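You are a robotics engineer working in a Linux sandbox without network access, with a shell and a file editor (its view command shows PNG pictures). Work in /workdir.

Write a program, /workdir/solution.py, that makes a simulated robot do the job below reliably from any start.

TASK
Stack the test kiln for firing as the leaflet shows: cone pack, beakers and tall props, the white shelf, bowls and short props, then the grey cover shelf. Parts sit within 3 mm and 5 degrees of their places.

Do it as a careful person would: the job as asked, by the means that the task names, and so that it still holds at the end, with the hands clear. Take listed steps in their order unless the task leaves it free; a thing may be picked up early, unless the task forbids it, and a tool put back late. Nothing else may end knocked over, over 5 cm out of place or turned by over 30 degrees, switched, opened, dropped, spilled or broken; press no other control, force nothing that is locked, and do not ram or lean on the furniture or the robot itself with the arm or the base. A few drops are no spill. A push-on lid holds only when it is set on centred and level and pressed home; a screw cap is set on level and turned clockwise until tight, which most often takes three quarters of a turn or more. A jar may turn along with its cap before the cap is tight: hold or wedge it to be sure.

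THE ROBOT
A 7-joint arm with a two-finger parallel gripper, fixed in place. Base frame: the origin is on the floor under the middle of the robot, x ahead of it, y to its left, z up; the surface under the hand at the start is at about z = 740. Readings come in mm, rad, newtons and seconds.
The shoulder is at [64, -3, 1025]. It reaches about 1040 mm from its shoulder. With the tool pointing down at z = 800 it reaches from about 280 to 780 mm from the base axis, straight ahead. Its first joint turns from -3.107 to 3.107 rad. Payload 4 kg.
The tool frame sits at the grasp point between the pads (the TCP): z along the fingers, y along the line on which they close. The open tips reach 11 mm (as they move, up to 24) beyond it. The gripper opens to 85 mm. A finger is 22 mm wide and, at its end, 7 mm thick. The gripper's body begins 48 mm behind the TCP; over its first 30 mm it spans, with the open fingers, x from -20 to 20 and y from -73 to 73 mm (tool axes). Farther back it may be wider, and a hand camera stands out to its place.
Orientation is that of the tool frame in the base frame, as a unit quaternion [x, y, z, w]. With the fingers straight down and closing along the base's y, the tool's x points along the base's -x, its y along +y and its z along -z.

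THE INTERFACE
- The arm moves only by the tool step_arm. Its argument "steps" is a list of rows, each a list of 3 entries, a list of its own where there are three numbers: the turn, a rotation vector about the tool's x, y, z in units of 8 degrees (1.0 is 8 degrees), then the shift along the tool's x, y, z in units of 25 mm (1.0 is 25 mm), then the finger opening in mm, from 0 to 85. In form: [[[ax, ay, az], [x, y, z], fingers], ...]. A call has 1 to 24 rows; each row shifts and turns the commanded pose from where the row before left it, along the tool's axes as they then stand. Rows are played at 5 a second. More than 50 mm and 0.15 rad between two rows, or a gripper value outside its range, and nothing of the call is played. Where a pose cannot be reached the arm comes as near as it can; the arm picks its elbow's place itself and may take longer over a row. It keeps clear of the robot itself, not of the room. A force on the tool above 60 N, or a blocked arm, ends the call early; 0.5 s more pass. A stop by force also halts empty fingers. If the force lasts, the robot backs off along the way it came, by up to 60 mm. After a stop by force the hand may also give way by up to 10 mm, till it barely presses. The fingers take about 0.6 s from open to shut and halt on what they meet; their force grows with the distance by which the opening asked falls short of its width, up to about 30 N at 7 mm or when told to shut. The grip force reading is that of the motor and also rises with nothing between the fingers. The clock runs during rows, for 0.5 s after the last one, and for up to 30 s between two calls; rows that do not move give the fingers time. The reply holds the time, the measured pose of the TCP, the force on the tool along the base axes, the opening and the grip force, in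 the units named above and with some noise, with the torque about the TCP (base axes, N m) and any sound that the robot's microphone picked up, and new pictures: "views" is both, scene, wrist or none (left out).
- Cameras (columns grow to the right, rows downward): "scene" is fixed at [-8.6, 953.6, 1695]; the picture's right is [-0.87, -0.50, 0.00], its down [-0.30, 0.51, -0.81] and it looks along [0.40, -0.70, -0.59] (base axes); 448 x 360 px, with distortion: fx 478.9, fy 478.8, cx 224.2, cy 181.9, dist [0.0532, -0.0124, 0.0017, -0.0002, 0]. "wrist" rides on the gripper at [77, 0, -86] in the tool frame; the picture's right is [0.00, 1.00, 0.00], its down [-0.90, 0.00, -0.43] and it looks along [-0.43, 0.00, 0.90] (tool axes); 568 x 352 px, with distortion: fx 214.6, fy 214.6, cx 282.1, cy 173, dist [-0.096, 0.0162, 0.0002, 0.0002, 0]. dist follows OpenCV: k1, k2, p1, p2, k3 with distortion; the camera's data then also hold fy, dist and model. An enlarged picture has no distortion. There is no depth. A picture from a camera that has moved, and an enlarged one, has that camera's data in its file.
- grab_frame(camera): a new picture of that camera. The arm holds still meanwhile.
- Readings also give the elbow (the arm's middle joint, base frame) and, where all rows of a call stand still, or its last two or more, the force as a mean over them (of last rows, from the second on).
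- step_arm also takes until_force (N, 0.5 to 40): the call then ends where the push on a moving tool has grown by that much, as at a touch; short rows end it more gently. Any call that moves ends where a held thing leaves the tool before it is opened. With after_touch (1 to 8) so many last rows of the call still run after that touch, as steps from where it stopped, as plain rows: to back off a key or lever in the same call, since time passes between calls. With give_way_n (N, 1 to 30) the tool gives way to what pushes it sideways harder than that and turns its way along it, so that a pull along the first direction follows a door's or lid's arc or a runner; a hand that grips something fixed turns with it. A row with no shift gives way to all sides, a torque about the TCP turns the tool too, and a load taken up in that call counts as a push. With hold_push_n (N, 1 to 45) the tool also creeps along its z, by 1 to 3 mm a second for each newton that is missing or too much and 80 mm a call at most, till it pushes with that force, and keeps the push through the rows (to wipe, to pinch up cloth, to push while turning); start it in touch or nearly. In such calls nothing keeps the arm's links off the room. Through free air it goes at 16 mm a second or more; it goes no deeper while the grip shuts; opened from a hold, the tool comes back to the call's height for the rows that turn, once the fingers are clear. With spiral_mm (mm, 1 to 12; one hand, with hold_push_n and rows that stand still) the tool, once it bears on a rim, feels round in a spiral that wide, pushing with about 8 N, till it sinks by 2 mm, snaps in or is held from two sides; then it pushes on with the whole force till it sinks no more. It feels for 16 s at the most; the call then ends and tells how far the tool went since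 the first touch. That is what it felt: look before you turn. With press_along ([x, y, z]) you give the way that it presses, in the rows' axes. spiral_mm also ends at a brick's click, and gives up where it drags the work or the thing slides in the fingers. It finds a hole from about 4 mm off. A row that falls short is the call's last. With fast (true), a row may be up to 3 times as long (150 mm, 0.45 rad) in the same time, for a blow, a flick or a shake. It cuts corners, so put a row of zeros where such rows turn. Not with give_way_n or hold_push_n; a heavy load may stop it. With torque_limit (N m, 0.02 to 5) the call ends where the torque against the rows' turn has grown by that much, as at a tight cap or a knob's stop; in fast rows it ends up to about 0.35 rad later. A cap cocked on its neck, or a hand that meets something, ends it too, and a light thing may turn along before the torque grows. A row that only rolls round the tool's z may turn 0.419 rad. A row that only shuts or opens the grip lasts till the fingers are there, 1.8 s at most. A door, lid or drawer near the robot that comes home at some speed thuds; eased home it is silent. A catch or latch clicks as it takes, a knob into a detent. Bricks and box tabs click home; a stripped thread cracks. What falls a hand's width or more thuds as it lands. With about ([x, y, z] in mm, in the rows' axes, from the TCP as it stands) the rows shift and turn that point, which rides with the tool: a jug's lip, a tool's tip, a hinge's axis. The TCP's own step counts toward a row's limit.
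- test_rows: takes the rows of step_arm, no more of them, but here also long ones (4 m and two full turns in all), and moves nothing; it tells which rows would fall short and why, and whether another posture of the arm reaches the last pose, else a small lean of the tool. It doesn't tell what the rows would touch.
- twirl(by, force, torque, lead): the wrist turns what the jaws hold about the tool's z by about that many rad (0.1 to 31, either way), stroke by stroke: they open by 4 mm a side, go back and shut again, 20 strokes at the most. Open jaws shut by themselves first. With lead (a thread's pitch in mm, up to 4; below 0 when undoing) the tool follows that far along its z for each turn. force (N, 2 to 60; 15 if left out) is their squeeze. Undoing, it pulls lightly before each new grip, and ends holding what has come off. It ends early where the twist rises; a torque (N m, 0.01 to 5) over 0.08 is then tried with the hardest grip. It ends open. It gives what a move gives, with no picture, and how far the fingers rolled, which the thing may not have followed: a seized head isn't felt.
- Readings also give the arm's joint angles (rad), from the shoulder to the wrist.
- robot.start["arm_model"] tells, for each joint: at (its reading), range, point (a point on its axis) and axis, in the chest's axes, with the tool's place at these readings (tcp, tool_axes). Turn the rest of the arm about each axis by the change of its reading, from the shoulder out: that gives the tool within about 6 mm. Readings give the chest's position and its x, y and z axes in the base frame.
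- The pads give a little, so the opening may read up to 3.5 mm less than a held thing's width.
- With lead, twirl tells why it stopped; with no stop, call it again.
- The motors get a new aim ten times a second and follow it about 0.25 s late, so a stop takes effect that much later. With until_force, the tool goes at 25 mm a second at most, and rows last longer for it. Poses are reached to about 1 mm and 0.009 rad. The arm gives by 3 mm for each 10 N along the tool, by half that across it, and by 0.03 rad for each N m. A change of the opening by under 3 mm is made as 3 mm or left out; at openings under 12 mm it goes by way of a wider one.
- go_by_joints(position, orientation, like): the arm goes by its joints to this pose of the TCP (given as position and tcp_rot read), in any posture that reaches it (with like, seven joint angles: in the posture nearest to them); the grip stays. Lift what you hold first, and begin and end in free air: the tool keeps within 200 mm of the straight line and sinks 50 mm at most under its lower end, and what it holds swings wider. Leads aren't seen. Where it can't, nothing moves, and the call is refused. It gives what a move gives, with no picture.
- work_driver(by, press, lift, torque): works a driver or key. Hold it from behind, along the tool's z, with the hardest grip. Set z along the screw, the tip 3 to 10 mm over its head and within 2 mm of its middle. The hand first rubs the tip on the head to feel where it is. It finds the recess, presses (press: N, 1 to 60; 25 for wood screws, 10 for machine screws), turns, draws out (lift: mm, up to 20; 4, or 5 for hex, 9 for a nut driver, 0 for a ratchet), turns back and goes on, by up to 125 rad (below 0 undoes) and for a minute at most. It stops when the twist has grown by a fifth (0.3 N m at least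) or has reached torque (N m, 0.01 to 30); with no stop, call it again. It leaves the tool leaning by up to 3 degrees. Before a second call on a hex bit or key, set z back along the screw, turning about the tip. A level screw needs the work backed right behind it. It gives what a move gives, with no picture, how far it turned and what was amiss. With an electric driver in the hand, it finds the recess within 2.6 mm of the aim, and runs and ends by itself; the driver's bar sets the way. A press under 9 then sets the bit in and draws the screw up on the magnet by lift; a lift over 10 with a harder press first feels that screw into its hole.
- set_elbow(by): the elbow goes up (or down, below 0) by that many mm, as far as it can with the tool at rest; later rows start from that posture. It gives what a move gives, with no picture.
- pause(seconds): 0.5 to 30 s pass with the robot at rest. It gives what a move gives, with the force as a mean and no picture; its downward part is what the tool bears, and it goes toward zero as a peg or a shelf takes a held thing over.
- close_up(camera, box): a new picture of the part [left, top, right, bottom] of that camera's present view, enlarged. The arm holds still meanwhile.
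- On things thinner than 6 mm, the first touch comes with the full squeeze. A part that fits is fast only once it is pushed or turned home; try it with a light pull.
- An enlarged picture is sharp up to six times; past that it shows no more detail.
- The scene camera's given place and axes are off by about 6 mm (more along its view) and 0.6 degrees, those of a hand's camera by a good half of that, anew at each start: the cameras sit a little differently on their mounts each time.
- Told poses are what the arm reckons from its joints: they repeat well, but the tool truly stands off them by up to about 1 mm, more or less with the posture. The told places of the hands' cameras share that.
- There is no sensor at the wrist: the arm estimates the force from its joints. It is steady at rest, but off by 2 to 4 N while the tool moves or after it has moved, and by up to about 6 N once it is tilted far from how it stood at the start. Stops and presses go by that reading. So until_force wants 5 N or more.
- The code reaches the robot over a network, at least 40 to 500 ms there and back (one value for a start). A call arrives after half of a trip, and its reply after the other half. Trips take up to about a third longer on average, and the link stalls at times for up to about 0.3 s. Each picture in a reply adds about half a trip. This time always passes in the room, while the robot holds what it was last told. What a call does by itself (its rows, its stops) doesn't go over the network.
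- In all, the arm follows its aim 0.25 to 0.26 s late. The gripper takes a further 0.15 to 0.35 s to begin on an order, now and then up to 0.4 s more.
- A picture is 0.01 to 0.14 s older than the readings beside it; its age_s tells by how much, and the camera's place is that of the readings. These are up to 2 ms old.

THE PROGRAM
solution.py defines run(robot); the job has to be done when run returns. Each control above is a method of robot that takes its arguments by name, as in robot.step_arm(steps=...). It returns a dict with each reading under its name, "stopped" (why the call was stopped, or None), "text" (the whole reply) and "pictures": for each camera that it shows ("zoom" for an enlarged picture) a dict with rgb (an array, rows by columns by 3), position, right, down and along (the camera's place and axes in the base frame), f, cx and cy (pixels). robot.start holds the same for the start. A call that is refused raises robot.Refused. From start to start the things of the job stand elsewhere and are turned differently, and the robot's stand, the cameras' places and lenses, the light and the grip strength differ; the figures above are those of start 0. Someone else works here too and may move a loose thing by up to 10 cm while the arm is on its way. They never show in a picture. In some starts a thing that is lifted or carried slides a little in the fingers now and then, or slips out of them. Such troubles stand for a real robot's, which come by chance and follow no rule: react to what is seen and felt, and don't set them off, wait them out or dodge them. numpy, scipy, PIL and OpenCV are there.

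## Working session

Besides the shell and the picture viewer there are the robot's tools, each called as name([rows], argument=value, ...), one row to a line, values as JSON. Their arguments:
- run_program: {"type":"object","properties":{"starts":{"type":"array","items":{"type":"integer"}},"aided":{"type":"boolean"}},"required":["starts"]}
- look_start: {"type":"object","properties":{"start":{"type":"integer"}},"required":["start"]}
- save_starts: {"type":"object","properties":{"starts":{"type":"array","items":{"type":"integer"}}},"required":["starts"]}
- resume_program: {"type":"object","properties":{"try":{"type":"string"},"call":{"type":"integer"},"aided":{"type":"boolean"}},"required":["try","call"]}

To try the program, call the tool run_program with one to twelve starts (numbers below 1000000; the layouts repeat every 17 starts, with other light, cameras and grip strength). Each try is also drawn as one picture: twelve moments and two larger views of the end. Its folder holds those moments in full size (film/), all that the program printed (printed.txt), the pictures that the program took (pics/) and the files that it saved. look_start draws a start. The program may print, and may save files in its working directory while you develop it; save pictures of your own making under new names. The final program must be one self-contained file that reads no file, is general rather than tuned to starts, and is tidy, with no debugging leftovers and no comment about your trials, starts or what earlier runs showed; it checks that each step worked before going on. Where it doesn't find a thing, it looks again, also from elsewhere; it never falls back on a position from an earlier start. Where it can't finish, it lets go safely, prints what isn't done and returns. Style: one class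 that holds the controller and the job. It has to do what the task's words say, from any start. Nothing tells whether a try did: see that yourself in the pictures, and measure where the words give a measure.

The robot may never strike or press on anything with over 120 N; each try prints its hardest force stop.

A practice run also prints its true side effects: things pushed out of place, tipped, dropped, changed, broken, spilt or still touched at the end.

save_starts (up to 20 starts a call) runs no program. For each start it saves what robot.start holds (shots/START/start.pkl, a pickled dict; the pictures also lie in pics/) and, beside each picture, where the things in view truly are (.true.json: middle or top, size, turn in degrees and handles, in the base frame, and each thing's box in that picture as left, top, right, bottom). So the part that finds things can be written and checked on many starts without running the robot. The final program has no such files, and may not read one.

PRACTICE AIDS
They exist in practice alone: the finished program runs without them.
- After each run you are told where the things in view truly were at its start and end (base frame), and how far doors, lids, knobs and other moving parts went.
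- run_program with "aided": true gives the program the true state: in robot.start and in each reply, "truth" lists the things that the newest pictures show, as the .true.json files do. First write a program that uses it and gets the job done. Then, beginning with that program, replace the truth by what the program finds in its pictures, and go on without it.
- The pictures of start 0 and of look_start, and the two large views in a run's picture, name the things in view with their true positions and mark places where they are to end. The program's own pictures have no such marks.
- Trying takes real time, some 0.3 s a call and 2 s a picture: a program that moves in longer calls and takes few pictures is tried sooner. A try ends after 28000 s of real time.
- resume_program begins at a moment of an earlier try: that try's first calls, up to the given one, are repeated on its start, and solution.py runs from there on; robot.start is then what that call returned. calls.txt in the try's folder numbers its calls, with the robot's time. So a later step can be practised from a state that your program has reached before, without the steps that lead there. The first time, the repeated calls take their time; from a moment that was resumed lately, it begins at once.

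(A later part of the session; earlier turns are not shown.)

View /workdir/v/a.png

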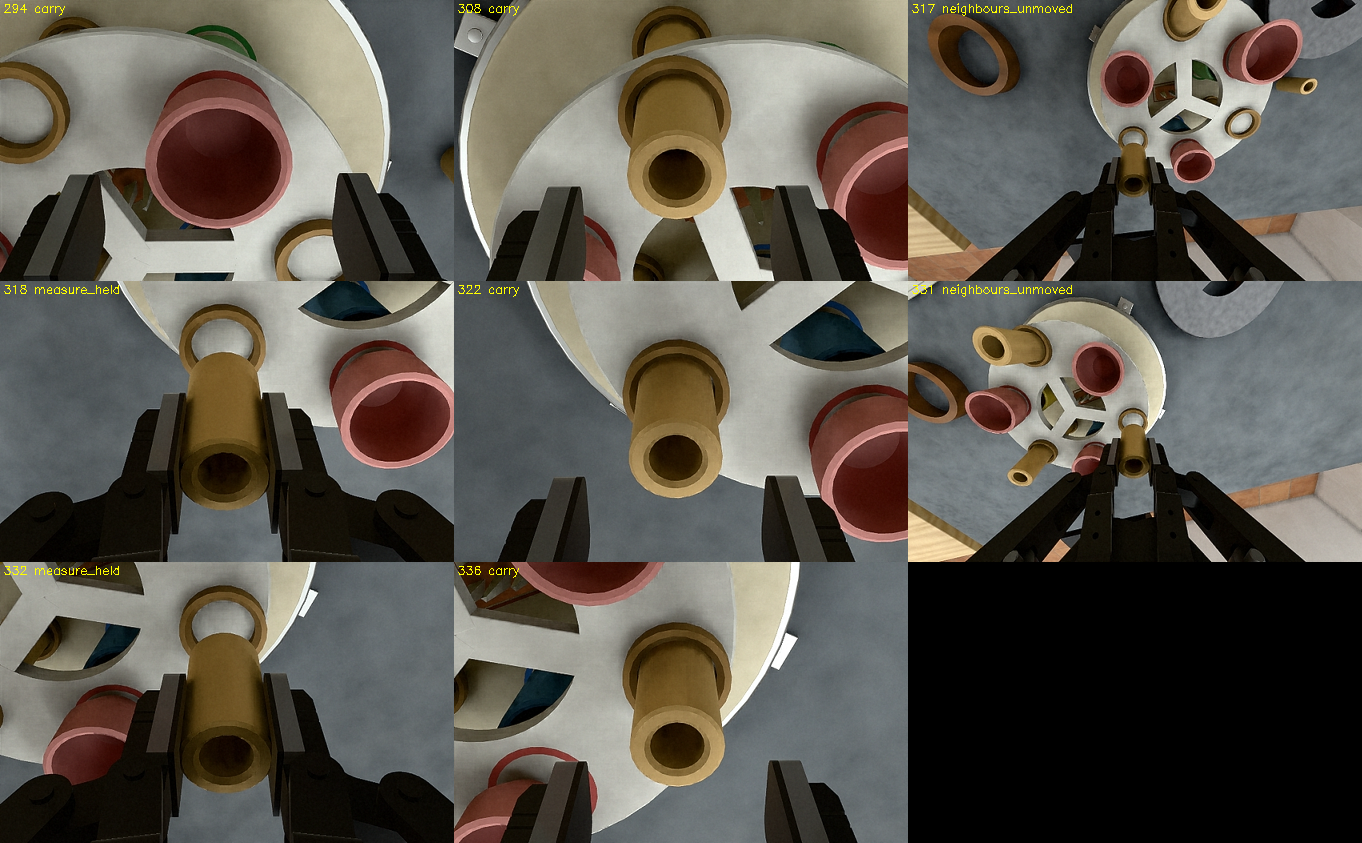

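```bash
cd /workdir; wc -l dev/*.py; cat dev/core.py
```

```text
   106 dev/aid.py
  1371 dev/all.py
     1 dev/arm.py
    70 dev/base.py
    29 dev/c1.py
    10 dev/c2.py
     9 dev/c3.py
    41 dev/c4.py
     7 dev/c5.py
   531 dev/core.py
     9 dev/d1.py
    13 dev/d10.py
    18 dev/d2.py
    33 dev/d3.py
    11 dev/d4.py
    24 dev/d5.py
    10 dev/d6.py
     8 dev/d7.py
    15 dev/d8.py
    13 dev/d9.py
    24 dev/drop.py
    25 dev/e1.py
    34 dev/e2.py
    15 dev/e3.py
    16 dev/e4.py
    16 dev/e5.py
     5 dev/e6.py
    15 dev/e7.py
    11 dev/ev.py
    18 dev/f1.py
    17 dev/fb.py
    18 dev/fe.py
    32 dev/feas.py
   502 dev/job.py
    11 dev/lv.py
    37 dev/m1.py
    47 dev/m2.py
    15 dev/m3.py
    20 dev/meas.py
    30 dev/off.py
   339 dev/see.py
    48 dev/spy.py
     5 dev/tl.py
    10 dev/tr.py
  3639 total
"""Stacks the test kiln for firing. Lengths are in mm, angles in rad."""
from types import SimpleNamespace as Record

import cv2
import numpy as np
from scipy.ndimage import gaussian_filter1d
from scipy.optimize import least_squares
from scipy.spatial.transform import Rotation

DEG = np.pi / 180
UP = np.array([0.0, 0.0, 1.0])
FINGERS_DOWN = np.diag([1.0, -1.0, -1.0])
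THIRDS = np.array([0, 120, 240]) * DEG

TABLE_Z = 740.0
TABLE_FRONT, TABLE_BACK, TABLE_HALF = 440.0, 300.0, 685.0
KILN_HEIGHT, KILN_RADIUS = 60.0, 131.0
COLLAR_CIRCLE, COLLAR_RADIUS, COLLAR_HEIGHT = 76.0, 18.5, 7.0
BEAKER_CIRCLE, BOWL_CIRCLE = 64.0, 68.6
BEAKER_RING = 22.4
BEAKER_PLACES = {"blue beaker": 180 * DEG, "yellow beaker": 60 * DEG, "green beaker": -60 * DEG}
SHELF_HOLE, SPOKE_WIDTH, REST_HEIGHT, REST_RADIUS = 42.2, 16.0, 30.0, 60.0
PACK_SIZE, PACK_EDGE = np.array([44.0, 20.0, 13.3]), 3.2
CONE_PLACES, CONE_PROFILE = (-13, 0, 13), [(5.1, 13.3), (1.5, 45.8)]
LEAFLET_FOOT, LEAFLET_SLANT, LEAFLET_SPAN = 225.0, 33 * DEG, 280.0
# Upright cylinders (x, y, top, radius) in the kiln's frame: its body, collars and feet, its hood and the hood's handle.
FIXTURES = np.array([(0, 0, 0, KILN_RADIUS)]
                    + [(COLLAR_CIRCLE * np.cos(a), COLLAR_CIRCLE * np.sin(a), COLLAR_HEIGHT, COLLAR_RADIUS) for a in THIRDS]
                    + [(x, y, 6 - KILN_HEIGHT, 18) for x in (-105, 105) for y in (-105, 105)]
                    + [(260, -540, 192, 141)] + [(107, y, 120, 22) for y in (-570, -550, -530, -510)])

# A profile is a list of (radius, height). A colour is a range of hue in degrees and a least saturation.
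BEAKER = dict(shape="round", height=58.0, radius=23.0, hold=13.0,
              profile=[(18, 0), (20.8, 11), (23, 58), (19.2, 58)])
PROP = dict(shape="round", radius=13.0, hold=14.0, colour=(60, 82, 0.2))
SHELF = dict(shape="shelf", height=9.0, radius=95.0, colour=None)
KINDS = {
    "cone pack": Record(shape="pack", height=46.0, radius=24.0, colour=(43, 68, 0.2)),
    "blue beaker": Record(colour=(195, 255, 0.1), **BEAKER),
    "yellow beaker": Record(colour=(76, 100, 0.2), **BEAKER),
    "green beaker": Record(colour=(105, 180, 0.07), **BEAKER),
    "tall prop": Record(height=74.0, profile=[(7.3, 1.8), (13, 0.8), (13, 72.6), (7.3, 72.2)], **PROP),
    "white shelf": Record(**SHELF),
    "bowl": Record(shape="round", height=32.0, radius=23.0, hold=10.0, colour=(15, 55, 0.17),
                   profile=[(15.1, 0), (21.9, 11.6), (23, 32), (19.3, 32)]),
    "short prop": Record(height=50.0, profile=[(7.3, 1.8), (13, 0.8), (13, 48.6), (7.3, 48.2)], **PROP),
    "grey shelf": Record(**SHELF),
}
PARTS = (["cone pack", *BEAKER_PLACES] + ["tall prop"] * 3 + ["white shelf"]
         + ["bowl"] * 3 + ["short prop"] * 3 + ["grey shelf"])
GOOD_FIT, SURE_FIT = 0.6, 0.87
# Rounds of camera places over the table, in the kiln's frame: (x, y) and the height.
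SURVEYS = [([(-110, -300), (-110, 0), (-110, 280), (110, 230), (110, 0), (110, -270)], 330),
           ([(40, -470), (-200, -440), (-220, -150), (-220, 150), (-200, 440), (40, 450), (150, 130), (150, -130)], 300)]


class KilnStacker:
    """Controller and job. A hand pose is (x, y, z, yaw, roll, lean): the hand camera
    stands out toward yaw, and lean swings the fingertips toward that side."""

    def __init__(self, robot):
        self.robot = robot
        self.reading = robot.start
        self.opening = 85.0
        self.begun = False
        self.held = None
        self.things = []
        self.refuted = []
        self.rests = []
        self.places = []
        self.kiln = None
        self.table = TABLE_Z
        self.mount = np.zeros(6)
        self.cast = np.zeros(2)
        self.models = {name: self.edge_model(kind) for name, kind in KINDS.items()}
        model = robot.start["arm_model"]
        joints = np.array(model["point"])
        self.shoulder = np.array([*joints[0, :2], joints[1, 2]]) + robot.start["chest position"]
        self.upper_arm = np.linalg.norm(joints[3] - joints[1])
        self.forearm = np.linalg.norm(joints[5] - joints[3])
        self.hand_length = np.linalg.norm(model["tcp"] - joints[5])
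        self.lens = robot.start["pictures"]["wrist"]
        turn = self.measured_turn()
        self.eye = (self.lens["position"] - np.array(self.reading["position"])) @ turn
        self.eye_axes = self.picture_axes(self.lens) @ turn

    # ---- geometry ----

    @staticmethod
    def wrap(angle):
        return (angle + np.pi) % (2 * np.pi) - np.pi

    @staticmethod
    def heading(angle):
        return np.stack([np.cos(angle), np.sin(angle), np.zeros_like(angle)], -1)

    @staticmethod
    def spin(angle):
        return Rotation.from_rotvec(angle * UP).as_matrix()

    @staticmethod
    def turn_of(pose):
        return Rotation.from_euler("ZXY", np.asarray(pose)[..., 3:] * [1, 1, -1]).as_matrix() @ FINGERS_DOWN

    def azimuth(self, point):
        return np.arctan2(point[..., 1] - self.shoulder[1], point[..., 0] - self.shoulder[0])

    def pose_of(self, point, turn):
        outward = self.azimuth(point)
        yaw = outward + self.wrap(np.arctan2(turn[..., 0, 1], -turn[..., 1, 1]) - outward)
        roll, lean = np.arcsin(np.clip(-turn[..., 2, 1], -1, 1)), np.arctan2(turn[..., 2, 0], -turn[..., 2, 2])
        return np.concatenate([point, np.stack([yaw, roll, lean], -1)], -1)

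    def measured_turn(self):
        return Rotation.from_quat(self.reading["tcp_rot"]).as_matrix()

    def pose(self):
        return self.pose_of(np.array(self.reading["position"]), self.measured_turn())

    @staticmethod
    def raised(pose, by):
        return pose + np.array([0, 0, by, 0, 0, 0])

    # ---- what the arm reaches and what the hand would touch ----

    def wrist(self, poses):
        return poses[..., :3] - self.hand_length * self.turn_of(poses)[..., 2] - self.shoulder

    def stretch(self, load):
        """The least and the greatest distance from shoulder to wrist; a shelf is too heavy for a straight arm."""
        heavy = load is not None and KINDS[load.kind].shape == "shelf"
        return 275.0, self.upper_arm + self.forearm - (27 if heavy else 7)

    def reachable(self, poses, load=None):
        """Whether the arm takes these poses with its elbow up and its joints off their stops."""
        turn, wrist = self.turn_of(poses), self.wrist(poses)
        least, most = self.stretch(load)
        span = np.linalg.norm(wrist, axis=-1)
        outward = self.heading(np.arctan2(wrist[..., 1], wrist[..., 0]))
        dip = np.arccos(np.clip((span**2 + self.forearm**2 - self.upper_arm**2) / (2 * span * self.forearm), -1, 1))
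        pitch = (np.arcsin(wrist[..., 2] / span) - dip)[..., None]
        forearm = np.cos(pitch) * outward + np.sin(pitch) * UP
        bend = np.arccos(np.clip((forearm * turn[..., 2]).sum(-1), -1, 1))
        hinge = np.cross(forearm, turn[..., 2]) / np.maximum(np.sin(bend), 1e-6)[..., None]
        return ((span > least - 1) & (span < most + 1) & (bend > 0.3) & (bend < 1.95)
                & ((hinge * np.cross(UP, outward)).sum(-1) > -0.2)
                & ((hinge * turn[..., 1]).sum(-1) < 0.87))

    def within_reach(self, poses):
        """The poses, shifted level toward or away from the shoulder as far as the arm's length demands."""
        wrist = self.wrist(poses)
        flat = np.linalg.norm(wrist[..., :2], axis=-1)
        low, high = (np.sqrt(np.maximum(span**2 - wrist[..., 2] ** 2, 0)) for span in self.stretch(self.held and self.held.thing))
        poses = poses.copy()
        poses[..., :2] += wrist[..., :2] * (np.clip(flat, low, high) / flat - 1)[..., None]
        return poses

    @staticmethod
    def tip(opening):
        """How far the fingertips reach beyond the TCP: they swing on links of 57.5 mm."""
        return np.sqrt(57.5**2 - (opening / 2 - 5.7) ** 2) - 33.0

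    def hand_shape(self, opening):
        """Balls (x, y, z, radius) in the tool frame that cover the hand and the wrist."""
        tip, gap = self.tip(opening), opening / 2
        half = [(x, gap + y, tip - back, 0) for back in (0, 9, 18, 27, 36)
                for x, y in ((-11, 0), (11, 0), (-11, 7.5), (11, 7.5),
                             (-7, 7.5 + back / 4.5), (0, 7.5 + back / 4.5), (7, 7.5 + back / 4.5))]
        half += [(x, gap + y, tip - back, 8) for x in (-12, 0, 12) for y, back in ((8, 45), (17, 47), (25, 51))]
        half += [(x, y, z, 10) for x in (-7, 7)
                 for y, z in np.linspace((gap + 25, tip - 51), (50 + gap / 3, -88), 4)[1:]]
        half += [(x, y, -58, 10) for x in (-10, 10) for y in (8, 24)]
        half += [(-48, 11, z, 18) for z in (-92, -115)] + [(62, y, -155, 28) for y in (10, 28)]
        half = np.array(half, float)
        middle = [(0, 0, -100, 40), (83, 0, -98, 25), (58, 0, -115, 18)]
        middle += [(0, 0, z, 49) for z in (-140, -180, -220, -260, -310)]
        return np.vstack([half, half * [1, -1, 1, 1], middle])

    def outline(self, thing):
        """Balls (x, y, z, radius) in the thing's own frame that cover it."""
        kind = KINDS[thing.kind]
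        if kind.shape == "pack":
            return np.array([(x, 0, 6, 13) for x in (-13, 0, 13)]
                            + [(x, 0, z, 5) for x in (-13, 0, 13) for z in (22, 32, 42)], float)
        if kind.shape == "shelf":
            rim = self.heading(np.arange(0, 360, 10) * DEG)
            return np.vstack([np.column_stack([rim * r + UP, np.full(len(rim), 8)]) for r in (88, 62, 35)])
        rim = self.heading(np.arange(0, 360, 30) * DEG) * (kind.radius - 3)
        return np.vstack([np.column_stack([rim + z * UP, np.full(len(rim), 3)])
                          for z in np.linspace(3, kind.height - 3, 4)])

    def obstacles(self, without=None):
        """Upright cylinders (x, y, top, radius, bottom) for all that stands on the table."""
        if self.kiln is None:
            return np.array([[0.0, 0.0, self.table, 0.0, 0.0]])
        posts = [(*(self.kiln.point + self.kiln.turn @ post[:3]), post[3], 0) for post in FIXTURES]
        posts += [(*rest, 0) for rest in self.rests]
        return np.array(posts + [post for thing in self.things if thing is not without for post in self.cylinders(thing)])

    def cylinders(self, thing):
        kind = KINDS[thing.kind]
        if kind.shape == "pack" or not self.upright(thing):
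            balls = self.outline(thing)
            middles = balls[:, :3] @ thing.turn.T + thing.point
            return [(x, y, z + radius, radius, z - radius) for (x, y, z), radius in zip(middles, balls[:, 3])]
        top = thing.point[2] + kind.height
        collars = thing.point + COLLAR_CIRCLE * self.heading(THIRDS) @ thing.turn.T
        return [(*thing.point[:2], top, kind.radius, thing.point[2])] + [
            (x, y, top + COLLAR_HEIGHT, COLLAR_RADIUS, top) for x, y, _ in collars if thing.kind == "white shelf"]

    def carried(self, poses, balls):
        return np.einsum("nij,kj->nki", self.turn_of(poses), balls[:, :3]) + poses[:, None, :3]

    def lowest(self, poses, balls):
        return (self.carried(poses, balls)[..., 2] - balls[:, 3]).min(1)

    def clearance(self, poses, balls, without=None, ground=-np.inf):
        """For each pose, the least distance between the balls that ride on the tool and all that rises above the ground."""
        posts = self.obstacles(without).astype(np.float32)
        points = self.carried(poses, balls)
        x, y, z = np.moveaxis(points.astype(np.float32), -1, 0)
        gap = np.full_like(z, 1e3)
        if self.kiln is not None:
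            behind = (points - self.kiln.point) @ self.kiln.turn
            board = (LEAFLET_FOOT - behind[..., 0]) * np.cos(LEAFLET_SLANT) + (z - self.table) * np.sin(LEAFLET_SLANT)
            gap = np.maximum(board, abs(behind[..., 1]) - LEAFLET_SPAN)
        for px, py, top, radius, _ in posts[posts[:, 2] > ground + 2.5]:
            beside, above = np.hypot(x - px, y - py) - radius, z - top
            gap = np.minimum(gap, np.where((beside > 0) & (above > 0), np.hypot(beside, above), np.maximum(beside, above)))
        return (gap - balls[:, 3]).min(1)

    def moving_shape(self):
        balls = self.hand_shape(self.opening if self.held is None else self.held.width)
        if self.held is None:
            return balls
        load = self.outline(self.held.thing)
        load[:, :3] = load[:, :3] @ self.held.turn.T + self.held.point
        return np.vstack([balls, load])

    # ---- moving ----

    def play(self, poses, **options):
        """Plays the poses as rows; tells whether all of them ran."""
        for first in range(0, len(poses), 24):
            point, turn = np.array(self.reading["position"]), self.measured_turn()
            rows = []
            for pose in poses[first:first + 24]:
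                goal = self.turn_of(pose)
                swing = Rotation.from_matrix(turn.T @ goal).as_rotvec() / (8 * DEG)
                rows.append([swing.tolist(), (turn.T @ (pose[:3] - point) / 25).tolist(), float(self.opening)])
                point, turn = pose[:3], goal
            self.reading = self.robot.step_arm(steps=rows, **options)
            if self.reading["stopped"]:
                return False
        return True

    def pace(self, path, step):
        """Poses along the path, one for each row, that start and end gently and rest at the end."""
        legs = np.diff(path, axis=0)
        rows = np.maximum(np.linalg.norm(legs[:, :3], axis=1) / step, np.linalg.norm(legs[:, 3:], axis=1) / 0.125)
        along = np.concatenate([[0], np.cumsum(rows + 1e-9)])
        count = int(np.ceil(along[-1])) + 1
        strides = np.minimum(np.minimum(np.arange(1, count + 1), np.arange(count, 0, -1)) / 2, 1)
        marks = np.concatenate([np.cumsum(strides) / strides.sum(), [1, 1]]) * along[-1]
        return np.column_stack([np.interp(marks, along, column) for column in path.T])

    def straight(self, goal, step=25.0, **options):
        path = self.within_reach(np.linspace(self.pose(), goal, 12))
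        path[0], path[-1] = self.pose(), goal
        return self.play(self.pace(path, step), **options)

    def settle(self, goal):
        for _ in range(2):
            error = self.pose() - goal
            if np.linalg.norm(error[:3]) < 1.0 and np.linalg.norm(error[3:]) < 0.012:
                break
            if np.linalg.norm(error[:3]) > 15 or not self.play(np.array([goal + error / 3] * 3)):
                return False
        return np.linalg.norm(self.pose()[:3] - goal[:3]) < 3

    def route(self, goal):
        """A path to the goal: up, round the shoulder at the lowest height that clears everything, and down."""
        start, balls = self.pose(), self.moving_shape()
        without = self.held and self.held.thing
        across = np.linspace(start, goal, 30)
        ends = np.array([start[:2], goal[:2]]) - self.shoulder[:2]
        reach = np.linspace(*np.linalg.norm(ends, axis=1), 30)
        bearing = np.linspace(*np.arctan2(ends[:, 1], ends[:, 0]), 30)
        across[:, :2] = self.shoulder[:2] + reach[:, None] * self.heading(bearing)[:, :2]
        slope = across[:, 2].copy()
        ceiling = np.full(len(across), self.table + KINDS["tall prop"].height)
        for thing in self.on_kiln():
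            over = np.linalg.norm(across[:, :2] - self.kiln.point[:2], axis=1) < KILN_RADIUS + 40
            ceiling = np.maximum(ceiling, self.span(thing)[1] * over * (thing is not without))
        for height in np.arange(slope.min(), slope.max() + 400, 10):
            across[:, 2] = np.maximum(slope, height)
            poses = self.within_reach(across)
            if ((self.lowest(poses, balls) - ceiling).min() > 12
                    and self.clearance(poses, balls, without).min() > (27 if self.held else 18)):
                break
        path = self.within_reach(np.vstack([np.linspace(start, across[0], 8), across, np.linspace(across[-1], goal, 8)]))
        path[0], path[-1] = start, goal
        return path

    def travel(self, goal):
        """Goes to the goal over all that stands in the way; tells whether the hand got there."""
        for attempt in range(3):
            if self.held and not self.holds():
                return False
            if attempt == 2:
                self.unfold()
            elif abs(self.reading["joint angles"][2]) > 0.8:
                self.reading = self.robot.set_elbow(by=300)
            arrived = self.play(self.pace(self.route(goal), 32.0 if self.held else 44.0))
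            if arrived and self.near(self.pose(), goal, 10, 0.08):
                return not self.held or self.holds()
        return False

    def near(self, pose, other, shift, turn):
        return np.linalg.norm(pose[:3] - other[:3]) < shift and np.linalg.norm(self.wrap(pose[3:] - other[3:])) < turn

    def descend(self, goal, height):
        """Lines up at this height over the goal and goes down to it, or until the hand meets something."""
        path = np.array([self.pose(), self.raised(goal, height), goal])
        return self.play(self.pace(path, 5.0), until_force=12) and self.settle(goal)

    def rise(self, by, step=10.0):
        return self.straight(self.within_reach(self.raised(self.pose(), by)), step)

    def holds(self):
        return self.reading["width"] > self.held.width - 6

    def fingers(self, opening):
        self.opening = opening
        self.reading = self.robot.step_arm(steps=[[[0, 0, 0], [0, 0, 0], float(opening)]] * 3)

    def unfold(self):
        """Takes the arm, high over the table, to its plain posture: elbow up, camera outward."""
        start = self.pose()
        self.rise(max(0, self.table + 400 - start[2]), 40)
        outward = float(np.clip(self.azimuth(start), -0.5, 0.5))
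        goal = np.array([*(self.shoulder + 460 * self.heading(outward))[:2], self.table + 440, outward, 0, 0])
        self.reading = self.robot.go_by_joints(
            position=goal[:3].tolist(), orientation=Rotation.from_matrix(self.turn_of(goal)).as_quat().tolist(),
            like=[outward, 0.3, 0.0, 1.2, 0.0, 1.6, 0.0])

    # ---- the hand camera ----

    @staticmethod
    def picture_axes(picture):
        left, _, right = np.linalg.svd([picture["right"], picture["down"], picture["along"]])
        return left @ right

    def eye_pose(self, eye, yaw, lean, roll=0.0):
        """The hand pose that puts the camera at eye."""
        pose = np.array([*eye, yaw, roll, lean])
        pose[:3] -= self.turn_of(pose) @ self.eye
        return self.within_reach(pose)

    def look(self, points=None):
        """A picture from where the hand stands, enlarged on these points if there are any."""
        height, width = self.lens["rgb"].shape[:2]
        box = [0, 0, width, height]
        if points is not None:
            local = ((points - self.reading["position"]) @ self.measured_turn() - self.eye) @ self.eye_axes.T
            flat = local[:, :2] / np.maximum(local[:, 2:], 20)
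            flat /= 1 - self.lens["dist"][0] * (flat**2).sum(1, keepdims=True)
            pixels = flat * self.lens["f"] + [self.lens["cx"], self.lens["cy"]]
            low = np.clip(pixels.min(0) - 6, 0, [width - 60, height - 40])
            box = [*low, *np.clip(pixels.max(0) + 6, low + [60, 40], [width, height])]
        reply = self.robot.close_up(camera="wrist", box=[int(edge) for edge in box])
        picture = reply["pictures"]["zoom"]
        axes = self.picture_axes(picture)
        turn = axes.T @ self.eye_axes
        return self.develop(Record(rgb=picture["rgb"].astype(np.float32), eye=np.array(picture["position"]), axes=axes,
                                   f=picture["f"], middle=np.array([picture["cx"], picture["cy"]]) - 0.5,
                                   tcp=np.array(self.reading["position"]), turn=turn, width=self.reading["width"]))

    def camera(self, view, mount=None):
        """Where the camera truly stood, and its axes."""
        mount = self.mount if mount is None else mount
        return view.eye + mount[:3] @ view.axes, Rotation.from_rotvec(mount[3:]).as_matrix() @ view.axes

    def project(self, view, points, mount=None):
        eye, axes = self.camera(view, mount)
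        local = (points - eye) @ axes.T
        return local[..., :2] / np.maximum(local[..., 2:], 1) * view.f + view.middle

    @staticmethod
    def sample(image, pixels, outside=0.0):
        grid = pixels.astype(np.float32).reshape(-1, pixels.shape[-2], 2)
        values = cv2.remap(image, grid[..., 0], grid[..., 1], cv2.INTER_LINEAR, borderValue=(outside,) * 4)
        return values.reshape(pixels.shape[:-1] + image.shape[2:])

    def unhidden(self, view):
        """1 where the hand does not hide the picture."""
        mask = np.ones(view.rgb.shape[:2], np.float32)
        tip, gap = self.tip(view.width), view.width / 2
        blocks = [[(x, y, z) for x in (-24, 24) for y in (-80, 80) for z in (-46, -60)]]
        for side in (-1, 1):
            blocks.append([(x, side * (gap + y), tip + z) for x in (-12.5, 12.5)
                           for y, z in ((-1.5, 1.5), (9, 1.5), (17, -38), (-1.5, -38))])
            blocks.append([(x, side * (gap + y), tip + z) for x in (-21, 21)
                           for y, z in ((0, -36), (30, -38), (38, -75), (-gap / 2, -75))])
        for block in blocks:
            corners = self.project(view, np.array(block) @ view.turn.T + view.tcp)
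            cv2.fillConvexPoly(mask, cv2.convexHull(np.clip(corners, -9000, 9000).astype(np.int32)), 0)
        return mask

    def floor_plan(self, view, image, corner, size, z, cell):
        """The image as it falls on the level plane at z; rows run along x and columns along y."""
        x, y = np.meshgrid(*(corner[i] + np.arange(0, size[i], cell) for i in (0, 1)), indexing="ij")
        return self.sample(image, self.project(view, np.stack([x, y, np.full_like(x, z)], -1)))

    @staticmethod
    def ring_mean(plan, inner, outer, cell):
        """At each cell, the mean of the plan between two radii."""
        reach = int(np.ceil(outer / cell)) + 1
        radius = np.hypot(*np.mgrid[-reach:reach + 1, -reach:reach + 1]) * cell
        kernel = np.clip(np.minimum(radius - inner, outer - radius) / cell + 0.5, 0, 1).astype(np.float32)
        return cv2.filter2D(plan, -1, kernel / kernel.sum(), borderType=cv2.BORDER_CONSTANT)

    def circle(self, radius, z=0.0, centre=(0, 0, 0), count=48):
        """Points on a level circle and the outward directions there."""
        outward = self.heading(np.arange(count) * 2 * np.pi / count)
        return centre + outward * radius + z * UP, outward

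    # ---- the kiln ----

    def find_kiln(self, view):
        """The kiln floor, roughly: a pale, warm disc with a blue, a yellow and a green ring."""
        corner, size, cell = np.array([250.0, -900.0]), (800, 1800), 4.0
        floor = self.table + KILN_HEIGHT
        plan = self.floor_plan(view, view.rgb * view.clear[..., None], corner, size, floor, cell)
        pale = plan[..., :2].mean(-1) / np.median(plan[plan.min(-1) > 0])
        pale = np.clip((pale - 1.15) / 0.25, 0, 1).astype(np.float32)
        score = (np.minimum(self.ring_mean(pale, -9, 45, cell), self.ring_mean(pale, 98, 122, cell))
                 - self.ring_mean(pale, 136, 160, cell))
        if score.max() < 0.5:
            return None
        return np.array([*(corner + cell * np.array(np.unravel_index(score.argmax(), score.shape))), floor])

    def orient_kiln(self, view, centre):
        """The floor's pose from its three painted rings."""
        cell, corner = 1.0, centre[:2] - 130
        plan = np.log(self.floor_plan(view, view.rgb, corner, (260, 260), centre[2], cell) + 8)
        tints = {"blue beaker": plan[..., 2] - plan[..., 0], "green beaker": plan[..., 1] - plan[..., 0],
                 "yellow beaker": plan[..., 0] - plan[..., 2]}
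        scores = {}
        for name, tint in tints.items():
            beside = np.maximum(self.ring_mean(tint, 14, 18, cell), self.ring_mean(tint, 27, 31, cell))
            scores[name] = cv2.dilate(self.ring_mean(tint, 20.5, 24.5, cell) - beside, np.ones((3, 3)))
        yaws = np.arange(0, 360, 1.5) * DEG
        shifts = np.mgrid[-24:25, -24:25].reshape(2, -1).T
        total = []
        for name, bearing in BEAKER_PLACES.items():
            cells = np.rint(130 + shifts + BEAKER_CIRCLE * self.heading(yaws + bearing)[:, None, :2]).astype(int)
            total.append(np.sqrt(np.maximum(scores[name][cells[..., 0], cells[..., 1]], 0)))
        total = np.mean(total, 0) + np.min(total, 0)
        yaw, shift = np.unravel_index(total.argmax(), total.shape)
        if total.max() < 0.4:
            return None
        return Record(point=centre + [*shifts[shift], 0], turn=self.spin(yaws[yaw]))

    def painted_rings(self, view, reach):
        """Points of the kiln's painted rings: in the kiln's frame, the way across there, and the pixels."""
        rings = [self.circle(BEAKER_RING, 0, self.heading(a) * BEAKER_CIRCLE) for a in BEAKER_PLACES.values()]
        points, across = (np.vstack(part) for part in zip(*rings))
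        offsets = np.arange(-reach, reach + 0.1, 0.2)
        lines = (points[:, None] + offsets[:, None] * across[:, None]) @ self.kiln.turn.T + self.kiln.point
        pixels = self.project(view, lines)
        colours = self.sample(view.rgb, pixels)
        paint = np.linalg.norm(colours - np.median(colours, 1, keepdims=True), axis=-1)
        weights = np.maximum(paint - paint.max(1, keepdims=True) / 2, 0)
        good = ((self.sample(view.clear, pixels).min(1) > 0.9) & (paint.max(1) > 20)
                & ((weights > 0).sum(1) < 26))
        found = (weights[good, :, None] * pixels[good]).sum(1) / weights[good].sum(1)[:, None]
        return points[good], across[good], found

    def calibrate(self, views):
        """Fits the kiln's pose and the way the camera sits on its mount to the painted rings in all views."""
        values = np.array([*self.mount, *self.kiln.point, Rotation.from_matrix(self.kiln.turn).as_rotvec()[2]])
        for reach in (12, 9, 6, 6):
            marks = [self.painted_rings(view, reach) for view in views]
            if sum(len(mark[0]) > 40 for mark in marks) < 3:
                return False

            def misfit(x):
                errors = [x[:3] / 25, x[3:6] * 25, [(x[8] - TABLE_Z - KILN_HEIGHT) / 25]]
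                for view, (points, across, pixels) in zip(views, marks):
                    eye, axes = self.camera(view, x[:6])
                    rays = np.column_stack([(pixels - view.middle) / view.f, np.ones(len(pixels))]) @ axes
                    seen = (eye + rays * ((x[8] - eye[2]) / rays[:, 2:]) - x[6:9]) @ self.spin(x[9])
                    errors.append((np.linalg.norm(seen - points + BEAKER_RING * across, axis=1) - BEAKER_RING) / 3)
                return np.concatenate(errors)

            fit = least_squares(misfit, values, loss="soft_l1", f_scale=0.15, x_scale="jac")
            values = fit.x
            self.mount = values[:6]
            self.kiln = Record(point=values[6:9], turn=self.spin(values[9]))
        self.table = values[8] - KILN_HEIGHT
        return 3 * np.median(abs(fit.fun)) < 0.5

    def measure_kiln(self):
        """Finds the kiln and calibrates the camera on it."""
        for side in (0, -250, 250, -450, 450):
            eye = np.array([self.shoulder[0] + 520, self.pose()[1] * 0.5 + side, self.table + 560])
            self.travel(self.eye_pose(eye, 0.0, 18 * DEG))
            overview = self.look()
            centre = self.find_kiln(overview)
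            if centre is None:
                continue
            rim = self.circle(110, 0, centre)[0]
            views = []
            outward = self.azimuth(centre)
            for shift, height, yaw, lean in ((0, 250, 0, 22), (130, 270, 0, 15), (-130, 270, 0, 15), (0, 240, -95, 8),
                                             (0, 210, 0, 0), (0, 240, 95, 8), (0, 200, 0, 38)):
                yaw, lean = outward + yaw * DEG, lean * DEG
                slant = np.tan(21 * DEG - lean) * self.heading(yaw)
                eye = centre + height * (UP + slant) + shift * self.heading(outward + np.pi / 2)
                self.travel(self.eye_pose(eye, yaw, lean))
                views.append(self.look(rim))
            self.kiln = self.orient_kiln(views[0], centre)
            if self.kiln is not None and self.calibrate(views):
                table = self.project(overview, np.vstack([self.circle(r, -KILN_HEIGHT, centre)[0] for r in (170, 200, 230)]))
                self.cast = np.median(self.chroma(self.sample(overview.rgb, table)[self.sample(overview.clear, table) > 0.9]), 0)
                return True
            self.kiln, self.mount, self.table = None, np.zeros(6), TABLE_Z
        return False

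    #SEE
```

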